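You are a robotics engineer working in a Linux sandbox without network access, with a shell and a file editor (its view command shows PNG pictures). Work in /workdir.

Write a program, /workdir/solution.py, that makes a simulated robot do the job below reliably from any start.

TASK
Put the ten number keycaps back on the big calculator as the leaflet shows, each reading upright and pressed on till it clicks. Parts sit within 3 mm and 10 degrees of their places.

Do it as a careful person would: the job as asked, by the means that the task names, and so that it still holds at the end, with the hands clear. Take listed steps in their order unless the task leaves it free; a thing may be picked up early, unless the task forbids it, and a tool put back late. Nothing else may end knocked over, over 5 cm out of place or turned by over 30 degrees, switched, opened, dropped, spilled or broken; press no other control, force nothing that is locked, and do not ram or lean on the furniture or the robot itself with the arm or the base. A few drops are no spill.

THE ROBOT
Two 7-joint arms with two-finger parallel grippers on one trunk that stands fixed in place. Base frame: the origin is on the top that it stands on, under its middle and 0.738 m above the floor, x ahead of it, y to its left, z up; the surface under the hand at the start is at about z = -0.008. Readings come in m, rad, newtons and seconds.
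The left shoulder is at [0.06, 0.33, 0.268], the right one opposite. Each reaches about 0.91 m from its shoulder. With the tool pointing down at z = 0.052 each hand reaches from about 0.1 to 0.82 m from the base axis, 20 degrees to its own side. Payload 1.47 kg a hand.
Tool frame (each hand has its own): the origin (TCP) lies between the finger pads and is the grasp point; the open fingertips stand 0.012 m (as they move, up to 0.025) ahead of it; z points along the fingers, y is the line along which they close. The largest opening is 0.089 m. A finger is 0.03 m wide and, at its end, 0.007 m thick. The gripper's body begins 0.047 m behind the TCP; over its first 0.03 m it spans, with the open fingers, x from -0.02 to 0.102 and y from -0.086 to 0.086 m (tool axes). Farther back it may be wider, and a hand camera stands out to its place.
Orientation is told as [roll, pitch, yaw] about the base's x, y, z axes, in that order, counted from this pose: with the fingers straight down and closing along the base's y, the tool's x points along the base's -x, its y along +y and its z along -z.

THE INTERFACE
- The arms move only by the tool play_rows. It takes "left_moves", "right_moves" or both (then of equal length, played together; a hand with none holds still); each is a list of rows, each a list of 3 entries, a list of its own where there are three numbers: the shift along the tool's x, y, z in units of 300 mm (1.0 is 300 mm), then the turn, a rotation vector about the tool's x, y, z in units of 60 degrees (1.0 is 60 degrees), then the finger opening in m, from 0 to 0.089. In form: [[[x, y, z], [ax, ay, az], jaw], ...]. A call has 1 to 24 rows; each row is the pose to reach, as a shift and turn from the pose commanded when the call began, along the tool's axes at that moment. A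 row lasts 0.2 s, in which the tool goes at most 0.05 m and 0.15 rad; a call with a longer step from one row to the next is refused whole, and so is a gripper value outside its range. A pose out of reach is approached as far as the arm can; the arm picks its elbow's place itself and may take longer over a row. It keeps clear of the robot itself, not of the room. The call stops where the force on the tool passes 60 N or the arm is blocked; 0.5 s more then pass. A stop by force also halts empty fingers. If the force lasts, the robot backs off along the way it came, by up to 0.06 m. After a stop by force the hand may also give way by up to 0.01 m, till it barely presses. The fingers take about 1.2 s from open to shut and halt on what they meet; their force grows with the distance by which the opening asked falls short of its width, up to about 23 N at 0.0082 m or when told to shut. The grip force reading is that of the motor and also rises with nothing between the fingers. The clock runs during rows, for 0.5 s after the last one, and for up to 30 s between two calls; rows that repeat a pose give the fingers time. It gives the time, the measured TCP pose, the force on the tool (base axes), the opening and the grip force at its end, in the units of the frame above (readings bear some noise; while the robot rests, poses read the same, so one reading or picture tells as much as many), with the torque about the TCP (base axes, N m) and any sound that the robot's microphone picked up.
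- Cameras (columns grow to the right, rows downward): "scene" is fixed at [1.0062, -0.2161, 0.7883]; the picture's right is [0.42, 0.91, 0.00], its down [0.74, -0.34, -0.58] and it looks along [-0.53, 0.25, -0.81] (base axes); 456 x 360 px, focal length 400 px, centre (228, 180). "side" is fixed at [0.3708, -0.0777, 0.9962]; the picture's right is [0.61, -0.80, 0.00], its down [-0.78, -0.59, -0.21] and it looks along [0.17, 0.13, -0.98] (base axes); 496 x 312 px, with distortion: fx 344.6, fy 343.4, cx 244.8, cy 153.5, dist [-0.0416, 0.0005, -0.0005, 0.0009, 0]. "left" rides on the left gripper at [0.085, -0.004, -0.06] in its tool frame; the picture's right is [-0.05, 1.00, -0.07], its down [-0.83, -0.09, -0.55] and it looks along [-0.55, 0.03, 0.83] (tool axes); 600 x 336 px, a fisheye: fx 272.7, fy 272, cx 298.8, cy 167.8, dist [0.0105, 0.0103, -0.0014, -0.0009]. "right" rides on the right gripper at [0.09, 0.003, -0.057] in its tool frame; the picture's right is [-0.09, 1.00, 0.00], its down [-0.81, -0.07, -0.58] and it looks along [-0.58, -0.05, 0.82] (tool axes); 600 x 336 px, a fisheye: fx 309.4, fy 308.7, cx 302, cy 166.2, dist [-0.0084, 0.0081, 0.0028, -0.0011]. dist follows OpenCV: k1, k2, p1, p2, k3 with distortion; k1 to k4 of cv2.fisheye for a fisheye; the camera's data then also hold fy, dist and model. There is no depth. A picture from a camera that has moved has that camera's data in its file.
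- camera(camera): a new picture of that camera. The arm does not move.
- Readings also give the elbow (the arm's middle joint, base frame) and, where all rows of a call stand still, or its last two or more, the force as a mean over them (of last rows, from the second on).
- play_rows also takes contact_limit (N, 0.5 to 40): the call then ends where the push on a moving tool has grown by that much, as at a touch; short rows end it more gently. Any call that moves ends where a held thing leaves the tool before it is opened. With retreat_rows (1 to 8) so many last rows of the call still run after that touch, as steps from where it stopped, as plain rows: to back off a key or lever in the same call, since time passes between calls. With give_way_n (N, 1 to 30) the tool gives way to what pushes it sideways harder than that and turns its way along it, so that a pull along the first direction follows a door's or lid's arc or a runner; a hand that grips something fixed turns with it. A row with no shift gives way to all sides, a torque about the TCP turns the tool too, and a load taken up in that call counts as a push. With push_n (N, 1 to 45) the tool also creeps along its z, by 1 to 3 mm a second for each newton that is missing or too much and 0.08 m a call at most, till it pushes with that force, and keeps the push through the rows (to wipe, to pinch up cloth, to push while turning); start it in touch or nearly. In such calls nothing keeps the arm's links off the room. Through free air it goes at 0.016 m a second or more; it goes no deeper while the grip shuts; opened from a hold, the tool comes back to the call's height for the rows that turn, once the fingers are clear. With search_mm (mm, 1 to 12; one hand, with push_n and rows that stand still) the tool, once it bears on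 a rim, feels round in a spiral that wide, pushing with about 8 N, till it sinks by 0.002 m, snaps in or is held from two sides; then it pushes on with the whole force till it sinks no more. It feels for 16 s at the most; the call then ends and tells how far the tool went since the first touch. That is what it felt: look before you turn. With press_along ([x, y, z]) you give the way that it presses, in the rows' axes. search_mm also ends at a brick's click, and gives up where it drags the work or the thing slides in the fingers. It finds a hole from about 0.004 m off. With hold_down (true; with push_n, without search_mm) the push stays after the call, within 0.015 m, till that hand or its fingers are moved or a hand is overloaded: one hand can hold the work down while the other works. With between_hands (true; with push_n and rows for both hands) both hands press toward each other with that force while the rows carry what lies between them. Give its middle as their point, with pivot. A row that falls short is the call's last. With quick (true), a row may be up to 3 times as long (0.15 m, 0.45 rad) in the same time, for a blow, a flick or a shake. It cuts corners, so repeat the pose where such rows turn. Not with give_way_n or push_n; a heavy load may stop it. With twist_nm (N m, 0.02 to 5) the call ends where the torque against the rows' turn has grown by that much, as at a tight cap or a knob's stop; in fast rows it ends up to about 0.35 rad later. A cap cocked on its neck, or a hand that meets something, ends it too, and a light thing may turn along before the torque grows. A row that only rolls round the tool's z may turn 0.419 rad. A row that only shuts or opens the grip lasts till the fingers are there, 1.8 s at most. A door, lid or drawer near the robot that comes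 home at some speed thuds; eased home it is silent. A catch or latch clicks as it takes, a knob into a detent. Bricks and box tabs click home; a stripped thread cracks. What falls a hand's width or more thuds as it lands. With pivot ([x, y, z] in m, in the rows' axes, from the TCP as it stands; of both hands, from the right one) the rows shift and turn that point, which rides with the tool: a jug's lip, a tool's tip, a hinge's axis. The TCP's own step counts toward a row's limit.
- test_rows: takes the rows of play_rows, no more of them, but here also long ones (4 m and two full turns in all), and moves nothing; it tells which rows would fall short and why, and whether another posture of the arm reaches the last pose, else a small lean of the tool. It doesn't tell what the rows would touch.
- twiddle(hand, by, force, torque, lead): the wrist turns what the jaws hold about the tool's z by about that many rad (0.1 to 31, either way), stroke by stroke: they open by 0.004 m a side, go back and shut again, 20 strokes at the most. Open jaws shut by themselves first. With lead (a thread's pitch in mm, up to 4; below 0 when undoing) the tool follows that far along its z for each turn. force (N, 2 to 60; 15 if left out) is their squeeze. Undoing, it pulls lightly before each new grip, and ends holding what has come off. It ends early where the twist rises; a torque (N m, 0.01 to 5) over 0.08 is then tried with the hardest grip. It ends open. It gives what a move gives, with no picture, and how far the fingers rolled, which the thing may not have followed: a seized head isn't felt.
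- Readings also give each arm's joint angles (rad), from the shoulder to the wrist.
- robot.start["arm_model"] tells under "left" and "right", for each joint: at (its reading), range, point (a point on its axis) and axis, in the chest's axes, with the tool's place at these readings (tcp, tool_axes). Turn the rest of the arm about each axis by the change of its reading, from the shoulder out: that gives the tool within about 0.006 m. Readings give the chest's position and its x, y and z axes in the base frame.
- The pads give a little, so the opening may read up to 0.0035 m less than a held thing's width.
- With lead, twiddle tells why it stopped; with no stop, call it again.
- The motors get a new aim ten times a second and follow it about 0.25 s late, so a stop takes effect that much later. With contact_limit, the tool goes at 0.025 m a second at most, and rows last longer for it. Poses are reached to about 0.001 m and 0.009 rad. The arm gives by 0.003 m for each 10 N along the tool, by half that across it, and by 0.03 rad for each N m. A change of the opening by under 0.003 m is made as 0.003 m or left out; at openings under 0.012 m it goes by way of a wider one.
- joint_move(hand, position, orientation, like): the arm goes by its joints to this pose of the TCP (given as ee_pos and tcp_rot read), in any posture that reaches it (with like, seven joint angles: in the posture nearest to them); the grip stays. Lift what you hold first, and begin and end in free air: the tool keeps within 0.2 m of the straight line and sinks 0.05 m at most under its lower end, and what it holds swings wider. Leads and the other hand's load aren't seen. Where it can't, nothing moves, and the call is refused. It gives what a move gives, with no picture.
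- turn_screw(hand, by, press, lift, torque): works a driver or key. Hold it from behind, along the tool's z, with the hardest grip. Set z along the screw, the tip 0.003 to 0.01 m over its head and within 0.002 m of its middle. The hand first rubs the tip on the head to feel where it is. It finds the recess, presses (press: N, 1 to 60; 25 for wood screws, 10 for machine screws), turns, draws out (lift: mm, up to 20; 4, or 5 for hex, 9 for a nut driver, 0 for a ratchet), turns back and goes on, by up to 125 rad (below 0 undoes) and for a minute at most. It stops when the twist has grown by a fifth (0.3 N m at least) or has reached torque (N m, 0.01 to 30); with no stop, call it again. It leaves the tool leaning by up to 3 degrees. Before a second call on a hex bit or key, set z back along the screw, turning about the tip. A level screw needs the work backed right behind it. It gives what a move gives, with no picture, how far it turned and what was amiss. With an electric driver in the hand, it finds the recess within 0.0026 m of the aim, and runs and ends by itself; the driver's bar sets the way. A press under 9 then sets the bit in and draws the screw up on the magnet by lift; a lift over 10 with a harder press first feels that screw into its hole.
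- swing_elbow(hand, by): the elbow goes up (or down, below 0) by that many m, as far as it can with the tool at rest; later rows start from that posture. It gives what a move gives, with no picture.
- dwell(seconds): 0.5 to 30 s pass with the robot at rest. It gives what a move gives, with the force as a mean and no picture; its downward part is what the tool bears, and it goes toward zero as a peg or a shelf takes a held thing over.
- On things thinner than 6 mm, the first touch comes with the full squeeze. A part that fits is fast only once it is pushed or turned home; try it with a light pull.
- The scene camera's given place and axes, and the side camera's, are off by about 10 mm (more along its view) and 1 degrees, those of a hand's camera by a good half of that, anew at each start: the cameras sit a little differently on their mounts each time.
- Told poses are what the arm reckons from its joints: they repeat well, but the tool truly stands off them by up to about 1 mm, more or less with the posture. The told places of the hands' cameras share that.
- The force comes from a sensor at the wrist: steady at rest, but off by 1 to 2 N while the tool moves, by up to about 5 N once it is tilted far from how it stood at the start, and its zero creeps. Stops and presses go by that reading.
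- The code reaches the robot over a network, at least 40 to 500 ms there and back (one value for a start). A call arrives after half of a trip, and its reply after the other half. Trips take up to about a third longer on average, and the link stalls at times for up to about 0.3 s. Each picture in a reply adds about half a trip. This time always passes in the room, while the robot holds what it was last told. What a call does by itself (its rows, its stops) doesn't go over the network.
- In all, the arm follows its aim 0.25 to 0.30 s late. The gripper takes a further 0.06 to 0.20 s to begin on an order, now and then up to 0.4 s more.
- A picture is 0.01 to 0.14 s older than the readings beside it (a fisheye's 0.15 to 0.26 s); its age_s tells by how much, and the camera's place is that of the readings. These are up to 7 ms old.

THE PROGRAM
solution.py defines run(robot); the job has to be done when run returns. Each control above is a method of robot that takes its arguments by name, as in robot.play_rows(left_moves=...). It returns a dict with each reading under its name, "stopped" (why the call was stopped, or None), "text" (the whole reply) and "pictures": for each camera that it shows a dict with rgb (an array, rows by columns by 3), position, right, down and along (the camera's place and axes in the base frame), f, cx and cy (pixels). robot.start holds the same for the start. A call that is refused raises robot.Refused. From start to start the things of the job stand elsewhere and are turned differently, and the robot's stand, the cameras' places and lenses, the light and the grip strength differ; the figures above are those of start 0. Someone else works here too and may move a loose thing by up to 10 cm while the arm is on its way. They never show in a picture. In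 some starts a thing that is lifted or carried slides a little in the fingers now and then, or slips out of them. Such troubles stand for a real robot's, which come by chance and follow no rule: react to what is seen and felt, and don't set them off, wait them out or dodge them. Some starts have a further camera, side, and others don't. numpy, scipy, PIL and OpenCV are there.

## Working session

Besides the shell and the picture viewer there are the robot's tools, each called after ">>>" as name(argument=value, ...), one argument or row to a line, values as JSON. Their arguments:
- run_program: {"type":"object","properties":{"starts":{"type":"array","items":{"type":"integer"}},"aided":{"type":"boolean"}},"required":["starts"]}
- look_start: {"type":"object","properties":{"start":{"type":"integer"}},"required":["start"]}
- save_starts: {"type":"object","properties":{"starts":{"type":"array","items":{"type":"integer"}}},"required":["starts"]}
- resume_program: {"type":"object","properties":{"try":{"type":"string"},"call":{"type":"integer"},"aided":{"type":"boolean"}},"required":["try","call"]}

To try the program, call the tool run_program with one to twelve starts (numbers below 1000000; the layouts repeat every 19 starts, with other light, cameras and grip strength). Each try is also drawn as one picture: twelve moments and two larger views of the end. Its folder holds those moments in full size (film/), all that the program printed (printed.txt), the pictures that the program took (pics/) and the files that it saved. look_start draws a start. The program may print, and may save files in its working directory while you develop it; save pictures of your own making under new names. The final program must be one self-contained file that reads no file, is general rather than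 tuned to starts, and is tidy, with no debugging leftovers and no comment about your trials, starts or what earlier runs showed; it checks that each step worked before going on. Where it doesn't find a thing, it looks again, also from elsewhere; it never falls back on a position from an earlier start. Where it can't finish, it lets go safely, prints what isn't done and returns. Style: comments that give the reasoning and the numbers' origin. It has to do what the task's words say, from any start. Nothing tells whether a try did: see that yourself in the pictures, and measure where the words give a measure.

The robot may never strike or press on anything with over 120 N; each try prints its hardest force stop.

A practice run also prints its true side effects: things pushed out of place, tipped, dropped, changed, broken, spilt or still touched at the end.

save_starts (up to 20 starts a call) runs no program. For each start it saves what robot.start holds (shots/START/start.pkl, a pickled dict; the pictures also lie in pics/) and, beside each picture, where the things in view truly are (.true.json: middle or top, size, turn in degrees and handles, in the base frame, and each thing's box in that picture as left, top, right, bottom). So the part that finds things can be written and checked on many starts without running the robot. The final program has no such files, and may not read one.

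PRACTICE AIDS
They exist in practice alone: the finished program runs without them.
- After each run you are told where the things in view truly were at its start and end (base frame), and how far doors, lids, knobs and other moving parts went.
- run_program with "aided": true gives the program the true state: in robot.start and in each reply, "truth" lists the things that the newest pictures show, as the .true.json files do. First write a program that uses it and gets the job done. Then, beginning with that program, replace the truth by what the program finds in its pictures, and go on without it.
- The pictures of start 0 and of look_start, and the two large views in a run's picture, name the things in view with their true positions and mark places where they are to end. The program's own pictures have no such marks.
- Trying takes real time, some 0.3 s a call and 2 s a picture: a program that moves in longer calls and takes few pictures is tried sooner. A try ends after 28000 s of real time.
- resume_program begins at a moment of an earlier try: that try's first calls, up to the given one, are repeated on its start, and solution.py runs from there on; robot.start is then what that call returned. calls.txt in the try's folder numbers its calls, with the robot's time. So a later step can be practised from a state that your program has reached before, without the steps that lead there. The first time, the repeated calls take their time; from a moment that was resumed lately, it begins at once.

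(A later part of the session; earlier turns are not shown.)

View /workdir/v/all_scene.png

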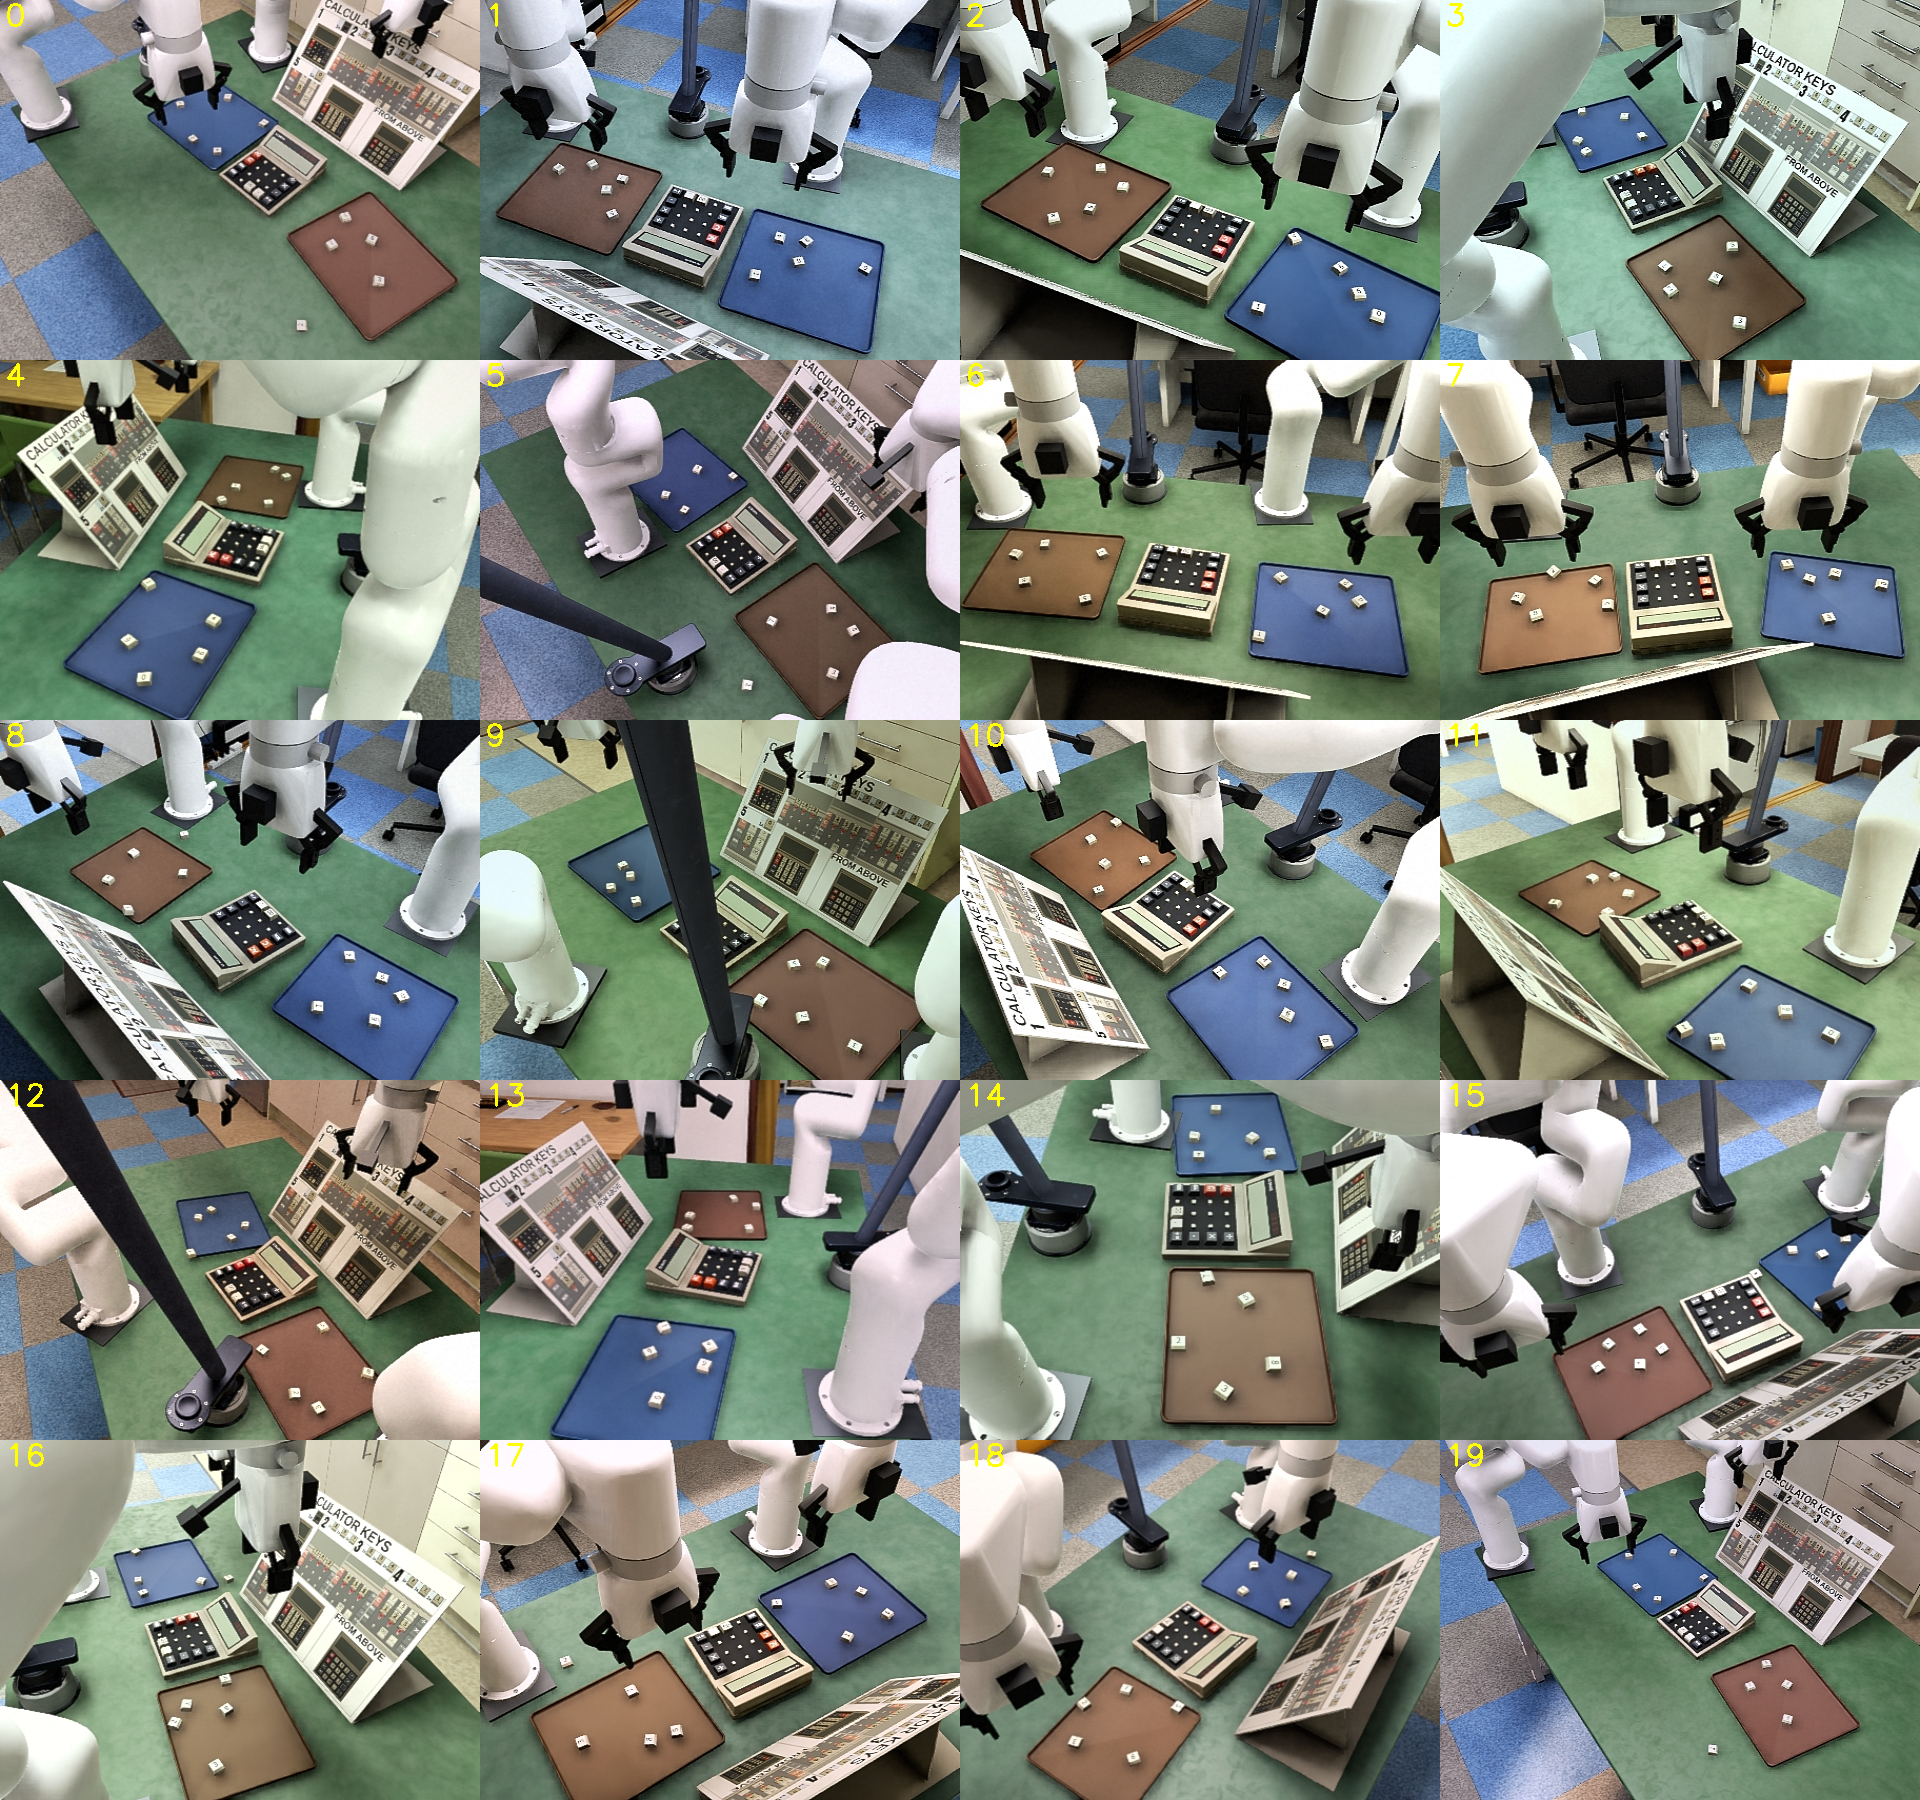

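View /workdir/v/all_side.png

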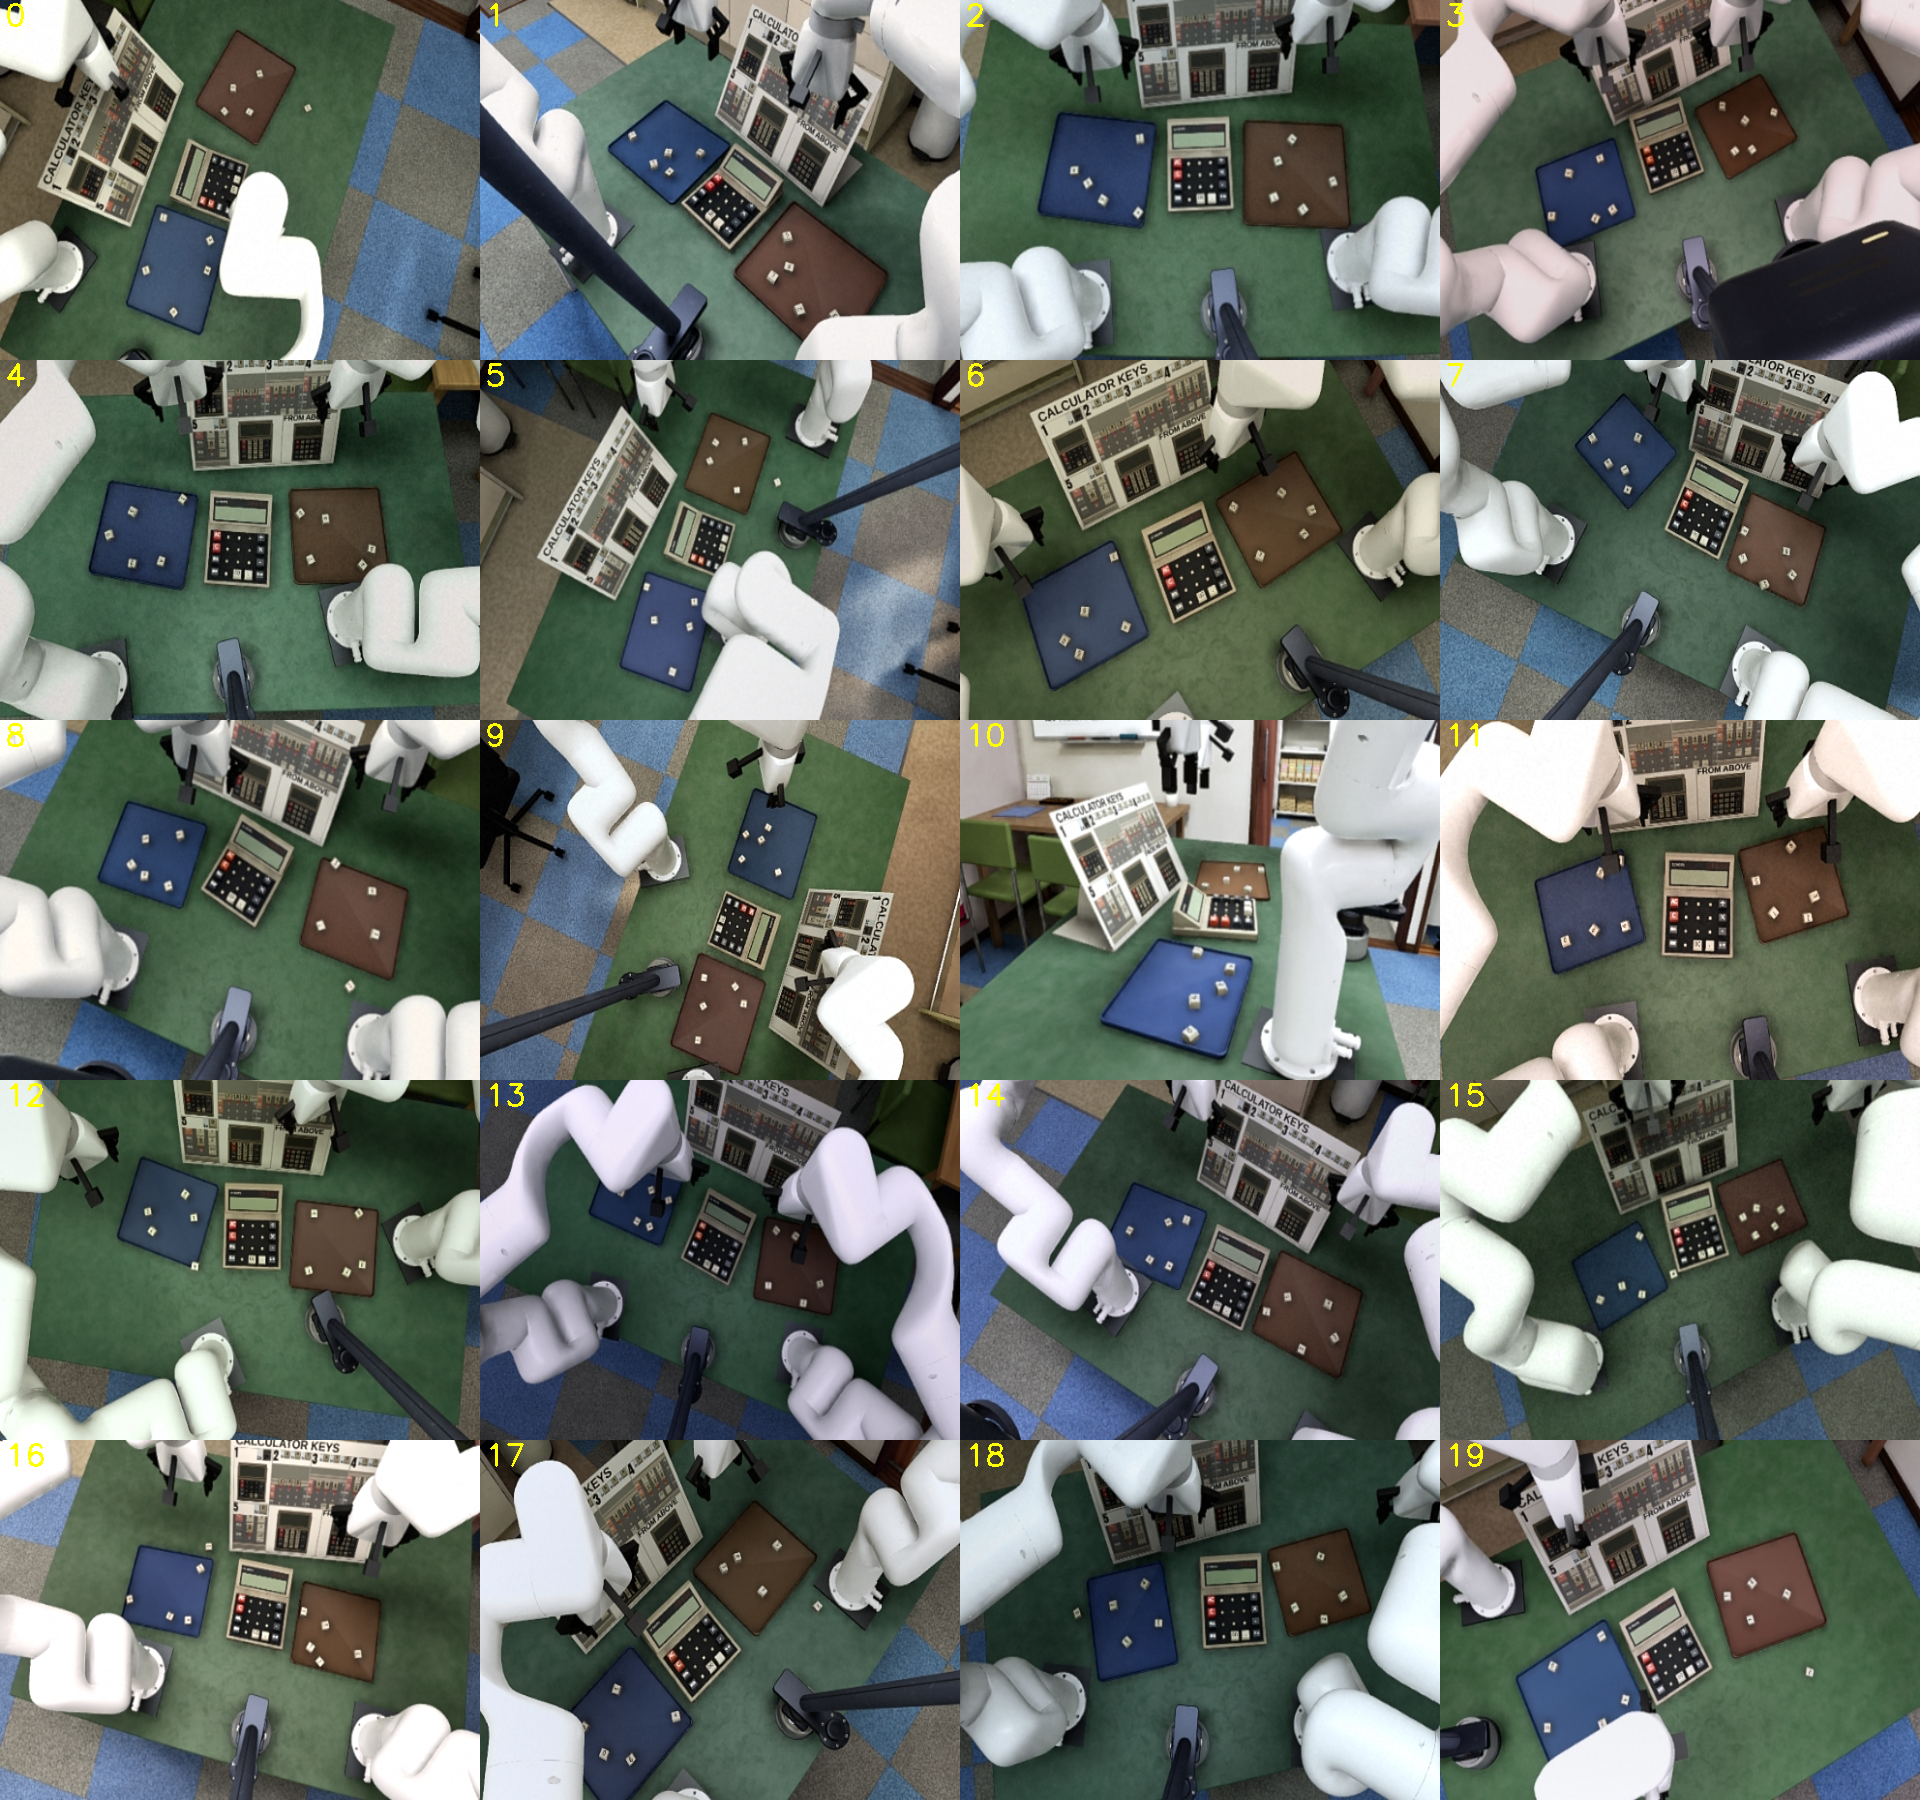

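```bash
cd /workdir; cat > truth.py <<'E'
import json,pickle,glob
def truth(s):
    out=[]
    for f in glob.glob(f'shots/{s}/pics/000_*.true.json'):
        for t in json.load(open(f))['things']:
            t=dict(t); t.pop('box',None)
            if t not in out: out.append(t)
    return out
if __name__=='__main__':
  for s in range(20):
    d=pickle.load(open(f'shots/{s}/start.pkl','rb'))
    print('==',s,d['left_ee_pos'],d['left_tcp_rot'],d['right_ee_pos'],d['right_tcp_rot'], [(c,d['pictures'][c]['f'],d['pictures'][c]['rgb'].shape[:2]) for c in ('left','right')])
    T=truth(s)
    for t in T:
        if 'number' not in t['name']: print('  ',t)
    print('  ',[(t['centre'],t['tilt']) for t in T if 'number' in t['name']], set(tuple(t['size']) for t in T if 'number' in t['name']))
E
python3 truth.py
```

```text
== 0 [0.4787, 0.3818, 0.2801] [0.0, 0.0, 0.0] [0.4588, -0.0597, 0.2584] [0.0, 0.0, 0.0] [('left', 272.7, (336, 600)), ('right', 309.4, (336, 600))]
   {'name': 'big desk calculator', 'centre': [0.495, 0.112, 0.02], 'size': [0.163, 0.196, 0.055], 'yaw': 19.0, 'tilt': 0, 'foot_top_z': [-0.008, 0.047]}
   {'name': 'calculator leaflet', 'centre': [0.432, 0.386, 0.125], 'size': [0.42, 0.193, 0.265], 'yaw': 16.0, 'tilt': 0, 'foot_top_z': [-0.008, 0.258]}
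   {'name': 'blue keycap tray', 'centre': [0.267, 0.056, -0.002], 'size': [0.266, 0.235, 0.012], 'yaw': 20.0, 'tilt': 0, 'foot_top_z': [-0.008, 0.004]}
   [([0.376, 0.022, 0.003], 0), ([0.314, -0.016, 0.003], 0), ([0.337, 0.168, 0.003], 0), ([0.205, 0.126, 0.003], 0), ([0.177, 0.0, 0.003], 0), ([0.721, 0.131, 0.003], 0), ([0.843, -0.01, -0.001], 0), ([0.674, 0.195, 0.003], 0), ([0.745, 0.213, 0.003], 0), ([0.829, 0.17, 0.003], 0)] {(0.02, 0.019, 0.013)}
== 1 [0.3953, 0.2411, 0.3146] [-0.004, 0.003, 0.004] [0.3869, -0.0611, 0.3064] [0.0, 0.0, 0.0] [('left', 276.0, (336, 600)), ('right', 280.4, (336, 600))]
   {'name': 'big desk calculator', 'centre': [0.339, 0.096, 0.026], 'size': [0.174, 0.21, 0.059], 'yaw': -98.0, 'tilt': 0, 'foot_top_z': [-0.003, 0.055]}
   {'name': 'blue keycap tray', 'centre': [0.37, 0.345, 0.003], 'size': [0.279, 0.246, 0.013], 'yaw': -95.0, 'tilt': 0, 'foot_top_z': [-0.003, 0.009]}
   {'name': 'brown keycap tray', 'centre': [0.292, -0.157, 0.003], 'size': [0.279, 0.246, 0.013], 'yaw': -97.0, 'tilt': 0, 'foot_top_z': [-0.003, 0.009]}
   {'name': 'calculator leaflet', 'centre': [0.597, 0.082, 0.129], 'size': [0.42, 0.193, 0.265], 'yaw': -102.0, 'tilt': 0, 'foot_top_z': [-0.003, 0.262]}
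   [([0.302, 0.284, 0.008], 0), ([0.297, 0.337, 0.008], 0), ([0.402, 0.252, 0.008], 0), ([0.349, 0.328, 0.008], 0), ([0.333, 0.456, 0.008], 0), ([0.231, -0.088, 0.008], 0), ([0.207, -0.172, 0.008], 0), ([0.332, -0.07, 0.008], 0), ([0.272, -0.108, 0.008], 0), ([0.24, -0.24, 0.008], 0)] {(0.021, 0.02, 0.014)}
== 2 [0.4124, 0.2121, 0.2689] [0.0, 0.0, 0.003] [0.4083, -0.2184, 0.2795] [0.0, 0.0, 0.0] [('left', 283.3, (336, 600)), ('right', 301.4, (336, 600))]
   {'name': 'big desk calculator', 'centre': [0.314, 0.022, 0.026], 'size': [0.166, 0.2, 0.056], 'yaw': -95.0, 'tilt': 0, 'foot_top_z': [-0.002, 0.054]}
   {'name': 'blue keycap tray', 'centre': [0.345, 0.286, 0.004], 'size': [0.277, 0.245, 0.013], 'yaw': -103.0, 'tilt': 0, 'foot_top_z': [-0.002, 0.011]}
   {'name': 'calculator leaflet', 'centre': [0.573, -0.048, 0.13], 'size': [0.42, 0.193, 0.265], 'yaw': -91.0, 'tilt': 0, 'foot_top_z': [-0.002, 0.263]}
   {'name': 'brown keycap tray', 'centre': [0.273, -0.227, 0.004], 'size': [0.277, 0.245, 0.013], 'yaw': -99.0, 'tilt': 0, 'foot_top_z': [-0.002, 0.011]}
   [([0.228, 0.187, 0.009], 0), ([0.266, 0.274, 0.009], 0), ([0.398, 0.171, 0.009], 0), ([0.309, 0.312, 0.009], 0), ([0.343, 0.347, 0.009], 0), ([0.223, -0.158, 0.009], 0), ([0.187, -0.228, 0.009], 0), ([0.303, -0.185, 0.009], 0), ([0.351, -0.231, 0.009], 0), ([0.24, -0.32, 0.009], 0)] {(0.02, 0.019, 0.013)}
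== 3 [0.369, 0.1292, 0.3271] [-0.002, -0.002, -0.004] [0.3661, -0.1382, 0.3125] [-0.002, -0.002, 0.002] [('left', 284.0, (336, 600)), ('right', 286.4, (336, 600))]
   {'name': 'big desk calculator', 'centre': [0.335, 0.022, 0.019], 'size': [0.17, 0.205, 0.057], 'yaw': -81.0, 'tilt': 0, 'foot_top_z': [-0.01, 0.048]}
   {'name': 'brown keycap tray', 'centre': [0.356, -0.232, -0.004], 'size': [0.251, 0.222, 0.012], 'yaw': -74.0, 'tilt': 0, 'foot_top_z': [-0.01, 0.002]}
   {'name': 'calculator leaflet', 'centre': [0.581, -0.007, 0.123], 'size': [0.42, 0.193, 0.265], 'yaw': -74.0, 'tilt': 0, 'foot_top_z': [-0.01, 0.256]}
   {'name': 'blue keycap tray', 'centre': [0.268, 0.277, -0.004], 'size': [0.251, 0.222, 0.012], 'yaw': -81.0, 'tilt': 0, 'foot_top_z': [-0.01, 0.002]}
   [([0.204, 0.201, 0.001], 0), ([0.192, 0.251, 0.001], 0), ([0.344, 0.221, 0.001], 0), ([0.322, 0.316, 0.001], 0), ([0.222, 0.375, 0.001], 0), ([0.285, -0.179, 0.001], 0), ([0.279, -0.231, 0.001], 0), ([0.417, -0.173, 0.001], 0), ([0.362, -0.232, 0.001], 0), ([0.367, -0.326, 0.001], 0)] {(0.02, 0.019, 0.013)}
== 4 [0.4625, 0.0123, 0.3328] [0.002, 0.0, 0.0] [0.4169, -0.3329, 0.2909] [-0.002, 0.0, 0.002] [('left', 267.2, (336, 600)), ('right', 284.8, (336, 600))]
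   {'name': 'big desk calculator', 'centre': [0.299, -0.075, 0.024], 'size': [0.178, 0.215, 0.06], 'yaw': -105.0, 'tilt': 0, 'foot_top_z': [-0.006, 0.054]}
   {'name': 'calculator leaflet', 'centre': [0.573, -0.201, 0.126], 'size': [0.42, 0.193, 0.265], 'yaw': -98.0, 'tilt': 0, 'foot_top_z': [-0.006, 0.259]}
   {'name': 'brown keycap tray', 'centre': [0.262, -0.356, 0.0], 'size': [0.269, 0.238, 0.012], 'yaw': -100.0, 'tilt': 0, 'foot_top_z': [-0.006, 0.006]}
   {'name': 'blue keycap tray', 'centre': [0.373, 0.182, 0.0], 'size': [0.269, 0.238, 0.012], 'yaw': -110.0, 'tilt': 0, 'foot_top_z': [-0.006, 0.006]}
   [([0.294, 0.145, 0.005], 0), ([0.305, 0.223, 0.005], 0), ([0.435, 0.063, 0.005], 0), ([0.431, 0.208, 0.005], 0), ([0.386, 0.279, 0.005], 0), ([0.215, -0.261, 0.005], 0), ([0.174, -0.399, 0.005], 0), ([0.333, -0.26, 0.005], 0), ([0.304, -0.329, 0.005], 0), ([0.206, -0.436, 0.005], 0)] {(0.022, 0.02, 0.014)}
== 5 [0.103, 0.7279, 0.3501] [0.0, -0.002, 0.004] [0.4627, -0.0094, 0.3108] [0.0, 0.0, 0.0] [('left', 280.7, (336, 600)), ('right', 284.3, (336, 600))]
   {'name': 'big desk calculator', 'centre': [0.28, 0.163, 0.019], 'size': [0.166, 0.2, 0.056], 'yaw': -84.0, 'tilt': 0, 'foot_top_z': [-0.009, 0.047]}
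   {'name': 'calculator leaflet', 'centre': [0.55, 0.219, 0.123], 'size': [0.42, 0.193, 0.265], 'yaw': -93.0, 'tilt': 0, 'foot_top_z': [-0.009, 0.256]}
   {'name': 'brown keycap tray', 'centre': [0.295, -0.099, -0.003], 'size': [0.272, 0.24, 0.013], 'yaw': -86.0, 'tilt': 0, 'foot_top_z': [-0.009, 0.003]}
   [([0.224, 0.328, 0.001], 0), ([0.209, 0.393, 0.001], 0), ([0.386, 0.357, 0.001], 0), ([0.321, 0.426, 0.001], 0), ([0.208, 0.521, 0.001], 0), ([0.23, -0.028, 0.001], 0), ([0.11, -0.112, -0.003], 0), ([0.356, -0.072, 0.001], 0), ([0.362, -0.135, 0.001], 0), ([0.266, -0.184, 0.001], 0)] {(0.02, 0.019, 0.013)}
== 6 [0.4975, 0.388, 0.2597] [0.005, -0.004, -0.003] [0.386, -0.0608, 0.2815] [0.0, 0.0, 0.004] [('left', 305.4, (336, 600)), ('right', 275.0, (336, 600))]
   {'name': 'big desk calculator', 'centre': [0.337, 0.086, 0.026], 'size': [0.176, 0.212, 0.059], 'yaw': -103.0, 'tilt': 0, 'foot_top_z': [-0.004, 0.056]}
   {'name': 'blue keycap tray', 'centre': [0.411, 0.362, 0.003], 'size': [0.268, 0.237, 0.012], 'yaw': -101.0, 'tilt': 0, 'foot_top_z': [-0.004, 0.009]}
   {'name': 'calculator leaflet', 'centre': [0.622, 0.04, 0.129], 'size': [0.42, 0.193, 0.265], 'yaw': -102.0, 'tilt': 0, 'foot_top_z': [-0.004, 0.262]}
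   {'name': 'brown keycap tray', 'centre': [0.281, -0.178, 0.003], 'size': [0.268, 0.237, 0.012], 'yaw': -98.0, 'tilt': 0, 'foot_top_z': [-0.004, 0.009]}
   [([0.32, 0.291, 0.007], 0), ([0.342, 0.416, 0.007], 0), ([0.466, 0.231, 0.007], 0), ([0.409, 0.357, 0.007], 0), ([0.388, 0.43, 0.007], 0), ([0.239, -0.073, 0.007], 0), ([0.207, -0.201, 0.007], 0), ([0.368, -0.09, 0.007], 0), ([0.318, -0.217, 0.007], 0), ([0.237, -0.255, 0.007], 0)] {(0.021, 0.02, 0.014)}
== 7 [0.4444, 0.132, 0.2588] [0.0, -0.002, 0.002] [0.4395, -0.2187, 0.2748] [0.0, 0.0, 0.0] [('left', 301.6, (336, 600)), ('right', 305.3, (336, 600))]
   {'name': 'big desk calculator', 'centre': [0.345, -0.032, 0.024], 'size': [0.179, 0.215, 0.06], 'yaw': -88.0, 'tilt': 0, 'foot_top_z': [-0.007, 0.054]}
   {'name': 'calculator leaflet', 'centre': [0.591, -0.102, 0.126], 'size': [0.42, 0.193, 0.265], 'yaw': -80.0, 'tilt': 0, 'foot_top_z': [-0.007, 0.259]}
   {'name': 'brown keycap tray', 'centre': [0.352, -0.264, -0.001], 'size': [0.246, 0.218, 0.011], 'yaw': -85.0, 'tilt': 0, 'foot_top_z': [-0.007, 0.005]}
   {'name': 'blue keycap tray', 'centre': [0.369, 0.261, -0.001], 'size': [0.246, 0.218, 0.011], 'yaw': -107.0, 'tilt': 0, 'foot_top_z': [-0.007, 0.005]}
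   [([0.276, 0.199, 0.004], 0), ([0.309, 0.286, 0.004], 0), ([0.317, 0.233, 0.004], 0), ([0.414, 0.241, 0.004], 0), ([0.346, 0.366, 0.004], 0), ([0.28, -0.186, 0.004], 0), ([0.251, -0.268, 0.01], 25), ([0.345, -0.159, 0.004], 0), ([0.357, -0.291, 0.004], 0), ([0.311, -0.331, 0.004], 0)] {(0.022, 0.02, 0.014)}
== 8 [0.3624, 0.1485, 0.3121] [0.0, 0.0, 0.0] [0.4671, -0.203, 0.2762] [0.002, 0.0, 0.002] [('left', 298.2, (336, 600)), ('right', 273.6, (336, 600))]
   {'name': 'big desk calculator', 'centre': [0.343, 0.057, 0.027], 'size': [0.168, 0.203, 0.057], 'yaw': -107.0, 'tilt': 0, 'foot_top_z': [-0.001, 0.056]}
   {'name': 'brown keycap tray', 'centre': [0.318, -0.24, 0.005], 'size': [0.248, 0.219, 0.011], 'yaw': -94.0, 'tilt': 0, 'foot_top_z': [-0.001, 0.01]}
   {'name': 'calculator leaflet', 'centre': [0.595, 0.066, 0.132], 'size': [0.42, 0.193, 0.265], 'yaw': -101.0, 'tilt': 0, 'foot_top_z': [-0.001, 0.264]}
   {'name': 'blue keycap tray', 'centre': [0.328, 0.323, 0.005], 'size': [0.248, 0.219, 0.011], 'yaw': -91.0, 'tilt': 0, 'foot_top_z': [-0.001, 0.01]}
   [([0.256, 0.251, 0.009], 0), ([0.263, 0.321, 0.009], 0), ([0.386, 0.262, 0.009], 0), ([0.35, 0.351, 0.009], 0), ([0.279, 0.365, 0.009], 0), ([0.272, -0.156, 0.009], 0), ([0.163, -0.252, 0.006], 0), ([0.424, -0.164, 0.014], 26), ([0.386, -0.272, 0.009], 0), ([0.288, -0.294, 0.009], 0)] {(0.02, 0.019, 0.013)}
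== 9 [0.3869, 0.359, 0.3108] [0.002, -0.002, 0.0] [0.4591, -0.0567, 0.2598] [0.002, 0.0, 0.003] [('left', 272.5, (336, 600)), ('right', 300.7, (336, 600))]
   {'name': 'big desk calculator', 'centre': [0.294, 0.078, 0.018], 'size': [0.167, 0.201, 0.056], 'yaw': -123.0, 'tilt': 0, 'foot_top_z': [-0.01, 0.046]}
   {'name': 'calculator leaflet', 'centre': [0.515, -0.076, 0.123], 'size': [0.42, 0.193, 0.265], 'yaw': -122.0, 'tilt': 0, 'foot_top_z': [-0.01, 0.255]}
   {'name': 'blue keycap tray', 'centre': [0.447, 0.311, -0.003], 'size': [0.278, 0.246, 0.013], 'yaw': -122.0, 'tilt': 0, 'foot_top_z': [-0.01, 0.003]}
   {'name': 'brown keycap tray', 'centre': [0.166, -0.134, -0.003], 'size': [0.278, 0.246, 0.013], 'yaw': -121.0, 'tilt': 0, 'foot_top_z': [-0.01, 0.003]}
   [([0.329, 0.28, 0.001], 0), ([0.358, 0.351, 0.001], 0), ([0.445, 0.219, 0.001], 0), ([0.408, 0.325, 0.001], 0), ([0.439, 0.358, 0.001], 0), ([0.138, -0.028, 0.001], 0), ([0.121, -0.103, 0.001], 0), ([0.236, -0.072, 0.001], 0), ([0.254, -0.123, 0.001], 0), ([0.087, -0.192, 0.001], 0)] {(0.02, 0.019, 0.013)}
== 10 [0.3612, 0.1505, 0.3241] [0.0, 0.002, 0.0] [0.4632, -0.1793, 0.2612] [0.0, 0.0, 0.0] [('left', 283.3, (336, 600)), ('right', 270.7, (336, 600))]
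   {'name': 'big desk calculator', 'centre': [0.327, 0.01, 0.028], 'size': [0.177, 0.213, 0.06], 'yaw': -73.0, 'tilt': 0, 'foot_top_z': [-0.002, 0.057]}
   {'name': 'brown keycap tray', 'centre': [0.366, -0.242, 0.004], 'size': [0.265, 0.235, 0.012], 'yaw': -73.0, 'tilt': 0, 'foot_top_z': [-0.002, 0.01]}
   {'name': 'calculator leaflet', 'centre': [0.591, 0.032, 0.13], 'size': [0.42, 0.193, 0.265], 'yaw': -90.0, 'tilt': 0, 'foot_top_z': [-0.002, 0.263]}
   {'name': 'blue keycap tray', 'centre': [0.294, 0.282, 0.004], 'size': [0.265, 0.235, 0.012], 'yaw': -85.0, 'tilt': 0, 'foot_top_z': [-0.002, 0.01]}
   [([0.226, 0.2, 0.009], 0), ([0.223, 0.26, 0.009], 0), ([0.31, 0.176, 0.009], 0), ([0.258, 0.313, 0.009], 0), ([0.233, 0.387, 0.009], 0), ([0.292, -0.174, 0.009], 0), ([0.29, -0.336, 0.009], 0), ([0.421, -0.141, 0.009], 0), ([0.375, -0.212, 0.009], 0), ([0.369, -0.308, 0.009], 0)] {(0.021, 0.02, 0.014)}
== 11 [0.4021, 0.2303, 0.3244] [0.0, 0.0, -0.002] [0.3753, -0.1127, 0.3038] [0.0, 0.0, 0.0] [('left', 280.0, (336, 600)), ('right', 285.4, (336, 600))]
   {'name': 'big desk calculator', 'centre': [0.311, 0.086, 0.025], 'size': [0.176, 0.212, 0.059], 'yaw': -100.0, 'tilt': 0, 'foot_top_z': [-0.004, 0.055]}
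   {'name': 'brown keycap tray', 'centre': [0.331, -0.163, 0.001], 'size': [0.241, 0.214, 0.011], 'yaw': -83.0, 'tilt': 0, 'foot_top_z': [-0.004, 0.007]}
   {'name': 'calculator leaflet', 'centre': [0.598, 0.106, 0.128], 'size': [0.42, 0.193, 0.265], 'yaw': -92.0, 'tilt': 0, 'foot_top_z': [-0.004, 0.261]}
   {'name': 'blue keycap tray', 'centre': [0.344, 0.36, 0.001], 'size': [0.241, 0.214, 0.011], 'yaw': -80.0, 'tilt': 0, 'foot_top_z': [-0.004, 0.007]}
   [([0.296, 0.271, 0.006], 0), ([0.299, 0.349, 0.006], 0), ([0.44, 0.271, 0.006], 0), ([0.419, 0.321, 0.006], 0), ([0.285, 0.422, 0.006], 0), ([0.273, -0.099, 0.006], 0), ([0.251, -0.183, 0.006], 0), ([0.348, -0.067, 0.006], 0), ([0.41, -0.172, 0.006], 0), ([0.293, -0.209, 0.006], 0)] {(0.021, 0.02, 0.014)}
== 12 [0.5207, 0.3749, 0.2663] [0.0, -0.002, 0.0] [0.3823, -0.0823, 0.3134] [0.002, 0.002, 0.0] [('left', 281.7, (336, 600)), ('right', 266.9, (336, 600))]
   {'name': 'big desk calculator', 'centre': [0.295, 0.086, 0.024], 'size': [0.169, 0.204, 0.057], 'yaw': -117.0, 'tilt': 0, 'foot_top_z': [-0.004, 0.053]}
   {'name': 'calculator leaflet', 'centre': [0.513, -0.03, 0.128], 'size': [0.42, 0.193, 0.265], 'yaw': -120.0, 'tilt': 0, 'foot_top_z': [-0.004, 0.261]}
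   {'name': 'blue keycap tray', 'centre': [0.44, 0.292, 0.002], 'size': [0.249, 0.22, 0.012], 'yaw': -134.0, 'tilt': 0, 'foot_top_z': [-0.004, 0.007]}
   {'name': 'brown keycap tray', 'centre': [0.146, -0.109, 0.002], 'size': [0.249, 0.22, 0.012], 'yaw': -122.0, 'tilt': 0, 'foot_top_z': [-0.004, 0.007]}
   [([0.282, 0.276, 0.014], 0), ([0.416, 0.353, 0.006], 0), ([0.392, 0.228, 0.006], 0), ([0.456, 0.227, 0.006], 0), ([0.466, 0.343, 0.006], 0), ([0.131, -0.015, 0.006], 0), ([0.078, -0.113, 0.006], 0), ([0.248, -0.093, 0.006], 0), ([0.191, -0.211, 0.006], 0), ([0.076, -0.162, 0.006], 0)] {(0.02, 0.019, 0.013)}
== 13 [0.3742, 0.1152, 0.33] [0.0, 0.0, 0.0] [0.3524, -0.1714, 0.3541] [0.0, -0.002, 0.0] [('left', 269.5, (336, 600)), ('right', 310.9, (336, 600))]
   {'name': 'big desk calculator', 'centre': [0.316, -0.002, 0.029], 'size': [0.176, 0.212, 0.059], 'yaw': -104.0, 'tilt': 0, 'foot_top_z': [-0.001, 0.058]}
   {'name': 'brown keycap tray', 'centre': [0.294, -0.275, 0.005], 'size': [0.267, 0.236, 0.012], 'yaw': -89.0, 'tilt': 0, 'foot_top_z': [-0.001, 0.011]}
   {'name': 'blue keycap tray', 'centre': [0.388, 0.294, 0.005], 'size': [0.267, 0.236, 0.012], 'yaw': -99.0, 'tilt': 0, 'foot_top_z': [-0.001, 0.011]}
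   {'name': 'calculator leaflet', 'centre': [0.607, -0.053, 0.132], 'size': [0.42, 0.193, 0.265], 'yaw': -101.0, 'tilt': 0, 'foot_top_z': [-0.001, 0.264]}
   [([0.299, 0.228, 0.01], 0), ([0.306, 0.272, 0.01], 0), ([0.386, 0.182, 0.01], 0), ([0.402, 0.244, 0.01], 0), ([0.376, 0.343, 0.01], 0), ([0.219, -0.187, 0.01], 0), ([0.197, -0.309, 0.01], 0), ([0.375, -0.184, 0.01], 0), ([0.373, -0.25, 0.01], 0), ([0.258, -0.354, 0.01], 0)] {(0.021, 0.02, 0.014)}
== 14 [0.4391, 0.3051, 0.2833] [0.0, -0.001, 0.002] [0.4806, -0.1244, 0.254] [0.0, 0.0, 0.0] [('left', 278.0, (336, 600)), ('right', 294.4, (336, 600))]
   {'name': 'big desk calculator', 'centre': [0.28, 0.08, 0.024], 'size': [0.18, 0.217, 0.061], 'yaw': -80.0, 'tilt': 0, 'foot_top_z': [-0.006, 0.054]}
   {'name': 'brown keycap tray', 'centre': [0.347, -0.159, 0.0], 'size': [0.272, 0.241, 0.013], 'yaw': -80.0, 'tilt': 0, 'foot_top_z': [-0.006, 0.006]}
   {'name': 'calculator leaflet', 'centre': [0.571, 0.129, 0.126], 'size': [0.42, 0.193, 0.265], 'yaw': -88.0, 'tilt': 0, 'foot_top_z': [-0.006, 0.259]}
   {'name': 'blue keycap tray', 'centre': [0.253, 0.345, 0.0], 'size': [0.272, 0.241, 0.013], 'yaw': -76.0, 'tilt': 0, 'foot_top_z': [-0.006, 0.006]}
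   [([0.202, 0.247, 0.005], 0), ([0.183, 0.306, 0.005], 0), ([0.34, 0.283, 0.005], 0), ([0.301, 0.326, 0.005], 0), ([0.21, 0.412, 0.005], 0), ([0.273, -0.058, 0.005], 0), ([0.252, -0.189, 0.005], 0), ([0.341, -0.091, 0.005], 0), ([0.393, -0.198, 0.005], 0), ([0.329, -0.254, 0.005], 0)] {(0.022, 0.021, 0.014)}
== 15 [0.5, 0.0073, 0.3112] [0.0, 0.0, -0.002] [0.4119, -0.4338, 0.3092] [0.0, 0.002, 0.0] [('left', 286.1, (336, 600)), ('right', 296.9, (336, 600))]
   {'name': 'big desk calculator', 'centre': [0.328, -0.073, 0.026], 'size': [0.171, 0.206, 0.058], 'yaw': -84.0, 'tilt': 0, 'foot_top_z': [-0.002, 0.055]}
   {'name': 'calculator leaflet', 'centre': [0.546, -0.033, 0.13], 'size': [0.42, 0.193, 0.265], 'yaw': -81.0, 'tilt': 0, 'foot_top_z': [-0.002, 0.263]}
   {'name': 'brown keycap tray', 'centre': [0.353, -0.305, 0.003], 'size': [0.246, 0.218, 0.011], 'yaw': -80.0, 'tilt': 0, 'foot_top_z': [-0.002, 0.009]}
   {'name': 'blue keycap tray', 'centre': [0.251, 0.186, 0.003], 'size': [0.246, 0.218, 0.011], 'yaw': -72.0, 'tilt': 0, 'foot_top_z': [-0.002, 0.009]}
   [([0.218, 0.017, 0.004], 180), ([0.184, 0.123, 0.008], 0), ([0.343, 0.104, 0.008], 0), ([0.216, 0.181, 0.008], 0), ([0.194, 0.254, 0.008], 0), ([0.271, -0.263, 0.008], 0), ([0.285, -0.332, 0.008], 0), ([0.329, -0.235, 0.008], 0), ([0.347, -0.285, 0.008], 0), ([0.327, -0.362, 0.008], 0)] {(0.021, 0.02, 0.013)}
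== 16 [0.423, 0.2613, 0.2689] [0.0, 0.0, 0.0] [0.3619, -0.1497, 0.3221] [0.0, 0.002, -0.002] [('left', 277.2, (336, 600)), ('right', 290.5, (336, 600))]
   {'name': 'big desk calculator', 'centre': [0.301, 0.047, 0.023], 'size': [0.163, 0.197, 0.055], 'yaw': -87.0, 'tilt': 0, 'foot_top_z': [-0.005, 0.05]}
   {'name': 'blue keycap tray', 'centre': [0.279, 0.326, 0.001], 'size': [0.24, 0.213, 0.011], 'yaw': -86.0, 'tilt': 0, 'foot_top_z': [-0.005, 0.006]}
   {'name': 'brown keycap tray', 'centre': [0.296, -0.183, 0.001], 'size': [0.24, 0.213, 0.011], 'yaw': -89.0, 'tilt': 0, 'foot_top_z': [-0.005, 0.006]}
   {'name': 'calculator leaflet', 'centre': [0.556, -0.019, 0.128], 'size': [0.42, 0.193, 0.265], 'yaw': -81.0, 'tilt': 0, 'foot_top_z': [-0.005, 0.26]}
   [([0.214, 0.242, 0.005], 0), ([0.212, 0.295, 0.005], 0), ([0.355, 0.244, 0.005], 0), ([0.421, 0.237, 0.001], 0), ([0.225, 0.427, 0.005], 0), ([0.234, -0.116, 0.005], 0), ([0.206, -0.148, 0.005], 0), ([0.317, -0.081, 0.005], 0), ([0.298, -0.147, 0.005], 0), ([0.25, -0.252, 0.005], 0)] {(0.02, 0.019, 0.013)}
== 17 [0.3502, 0.1754, 0.3443] [0.0, 0.0, 0.0] [0.3671, -0.1374, 0.3276] [0.002, -0.002, 0.0] [('left', 282.6, (336, 600)), ('right', 279.0, (336, 600))]
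   {'name': 'big desk calculator', 'centre': [0.301, 0.059, 0.023], 'size': [0.17, 0.205, 0.058], 'yaw': -97.0, 'tilt': 0, 'foot_top_z': [-0.006, 0.051]}
   {'name': 'brown keycap tray', 'centre': [0.295, -0.201, 0.0], 'size': [0.27, 0.239, 0.012], 'yaw': -92.0, 'tilt': 0, 'foot_top_z': [-0.006, 0.006]}
   {'name': 'calculator leaflet', 'centre': [0.57, 0.039, 0.126], 'size': [0.42, 0.193, 0.265], 'yaw': -95.0, 'tilt': 0, 'foot_top_z': [-0.006, 0.259]}
   {'name': 'blue keycap tray', 'centre': [0.308, 0.305, 0.0], 'size': [0.27, 0.239, 0.012], 'yaw': -94.0, 'tilt': 0, 'foot_top_z': [-0.006, 0.006]}
   [([0.222, 0.201, 0.005], 0), ([0.246, 0.335, 0.005], 0), ([0.374, 0.258, 0.005], 0), ([0.379, 0.367, 0.005], 0), ([0.301, 0.37, 0.005], 0), ([0.236, -0.156, 0.005], 0), ([0.102, -0.226, 0.001], 0), ([0.354, -0.133, 0.005], 0), ([0.343, -0.179, 0.005], 0), ([0.278, -0.276, 0.005], 0)] {(0.021, 0.02, 0.013)}
== 18 [0.3906, 0.0387, 0.289] [0.0, 0.004, 0.003] [0.4173, -0.4329, 0.2954] [0.0, 0.0, 0.0] [('left', 288.3, (336, 600)), ('right', 277.0, (336, 600))]
   {'name': 'big desk calculator', 'centre': [0.312, -0.094, 0.027], 'size': [0.167, 0.201, 0.056], 'yaw': -82.0, 'tilt': 0, 'foot_top_z': [-0.001, 0.055]}
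   {'name': 'calculator leaflet', 'centre': [0.538, 0.067, 0.131], 'size': [0.42, 0.193, 0.265], 'yaw': -72.0, 'tilt': 0, 'foot_top_z': [-0.001, 0.264]}
   {'name': 'brown keycap tray', 'centre': [0.383, -0.328, 0.004], 'size': [0.242, 0.214, 0.011], 'yaw': -72.0, 'tilt': 0, 'foot_top_z': [-0.001, 0.01]}
   {'name': 'blue keycap tray', 'centre': [0.254, 0.171, 0.004], 'size': [0.242, 0.214, 0.011], 'yaw': 16.0, 'tilt': 0, 'foot_top_z': [-0.001, 0.01]}
   [([0.339, 0.143, 0.009], 0), ([0.252, 0.096, 0.009], 0), ([0.283, 0.222, 0.009], 0), ([0.203, 0.175, 0.009], 0), ([0.258, 0.319, 0.005], 0), ([0.313, -0.262, 0.009], 0), ([0.291, -0.34, 0.009], 0), ([0.405, -0.208, 0.009], 0), ([0.441, -0.33, 0.009], 0), ([0.35, -0.392, 0.009], 0)] {(0.02, 0.019, 0.013)}
== 19 [0.3768, 0.2685, 0.3428] [0.0, -0.002, 0.0] [0.4506, -0.1057, 0.2783] [-0.002, 0.0, 0.002] [('left', 295.9, (336, 600)), ('right', 285.5, (336, 600))]
   {'name': 'big desk calculator', 'centre': [0.495, 0.112, 0.02], 'size': [0.163, 0.196, 0.055], 'yaw': 19.0, 'tilt': 0, 'foot_top_z': [-0.008, 0.047]}
   {'name': 'calculator leaflet', 'centre': [0.432, 0.386, 0.125], 'size': [0.42, 0.193, 0.265], 'yaw': 16.0, 'tilt': 0, 'foot_top_z': [-0.008, 0.258]}
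   {'name': 'blue keycap tray', 'centre': [0.267, 0.056, -0.002], 'size': [0.266, 0.235, 0.012], 'yaw': 20.0, 'tilt': 0, 'foot_top_z': [-0.008, 0.004]}
   [([0.376, 0.022, 0.003], 0), ([0.314, -0.016, 0.003], 0), ([0.337, 0.168, 0.003], 0), ([0.205, 0.126, 0.003], 0), ([0.177, 0.0, 0.003], 0), ([0.721, 0.131, 0.003], 0), ([0.843, -0.01, -0.001], 0), ([0.674, 0.195, 0.003], 0), ([0.745, 0.213, 0.003], 0), ([0.829, 0.17, 0.003], 0)] {(0.02, 0.019, 0.013)}
```

>>> look_start(
  start=15,
)

```text
time_s: 0.0
left_ee_pos: [0.5, 0.0073, 0.3112]
left_tcp_rot: [0.0, 0.0, -0.002]
left_ft_force: [0.0, 0.0, 0.0]
left_ft_torque: [0.0, 0.0, 0.0]
left_grip_width: 0.0887
left_grasp_force: 0.1
left_joint angles: [0.351, 0.244, 0.332, 1.511, -0.08, 1.4, -2.456]
left_elbow: [0.1659, 0.2731, 0.54]
right_ee_pos: [0.4119, -0.4338, 0.3092]
right_tcp_rot: [0.0, 0.002, 0.0]
right_ft_force: [0.0, 0.0, 0.0]
right_ft_torque: [0.0, 0.0, 0.0]
right_grip_width: 0.0887
right_grasp_force: 0.1
right_joint angles: [-0.977, -0.463, 0.559, 2.176, 0.243, 1.372, 2.623]
right_elbow: [0.0321, -0.239, 0.5499]
chest position: [0.0, 0.0, 0.2678]
chest axes: [[1.0, -0.0004, 0.0], [0.0004, 1.0, 0.0], [0.0, 0.0, 1.0]]
pictures: runs/002_start15/pics/000_scene.png, runs/002_start15/pics/000_right.png, runs/002_start15/pics/000_left.png, runs/002_start15/pics/000_side.png
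```

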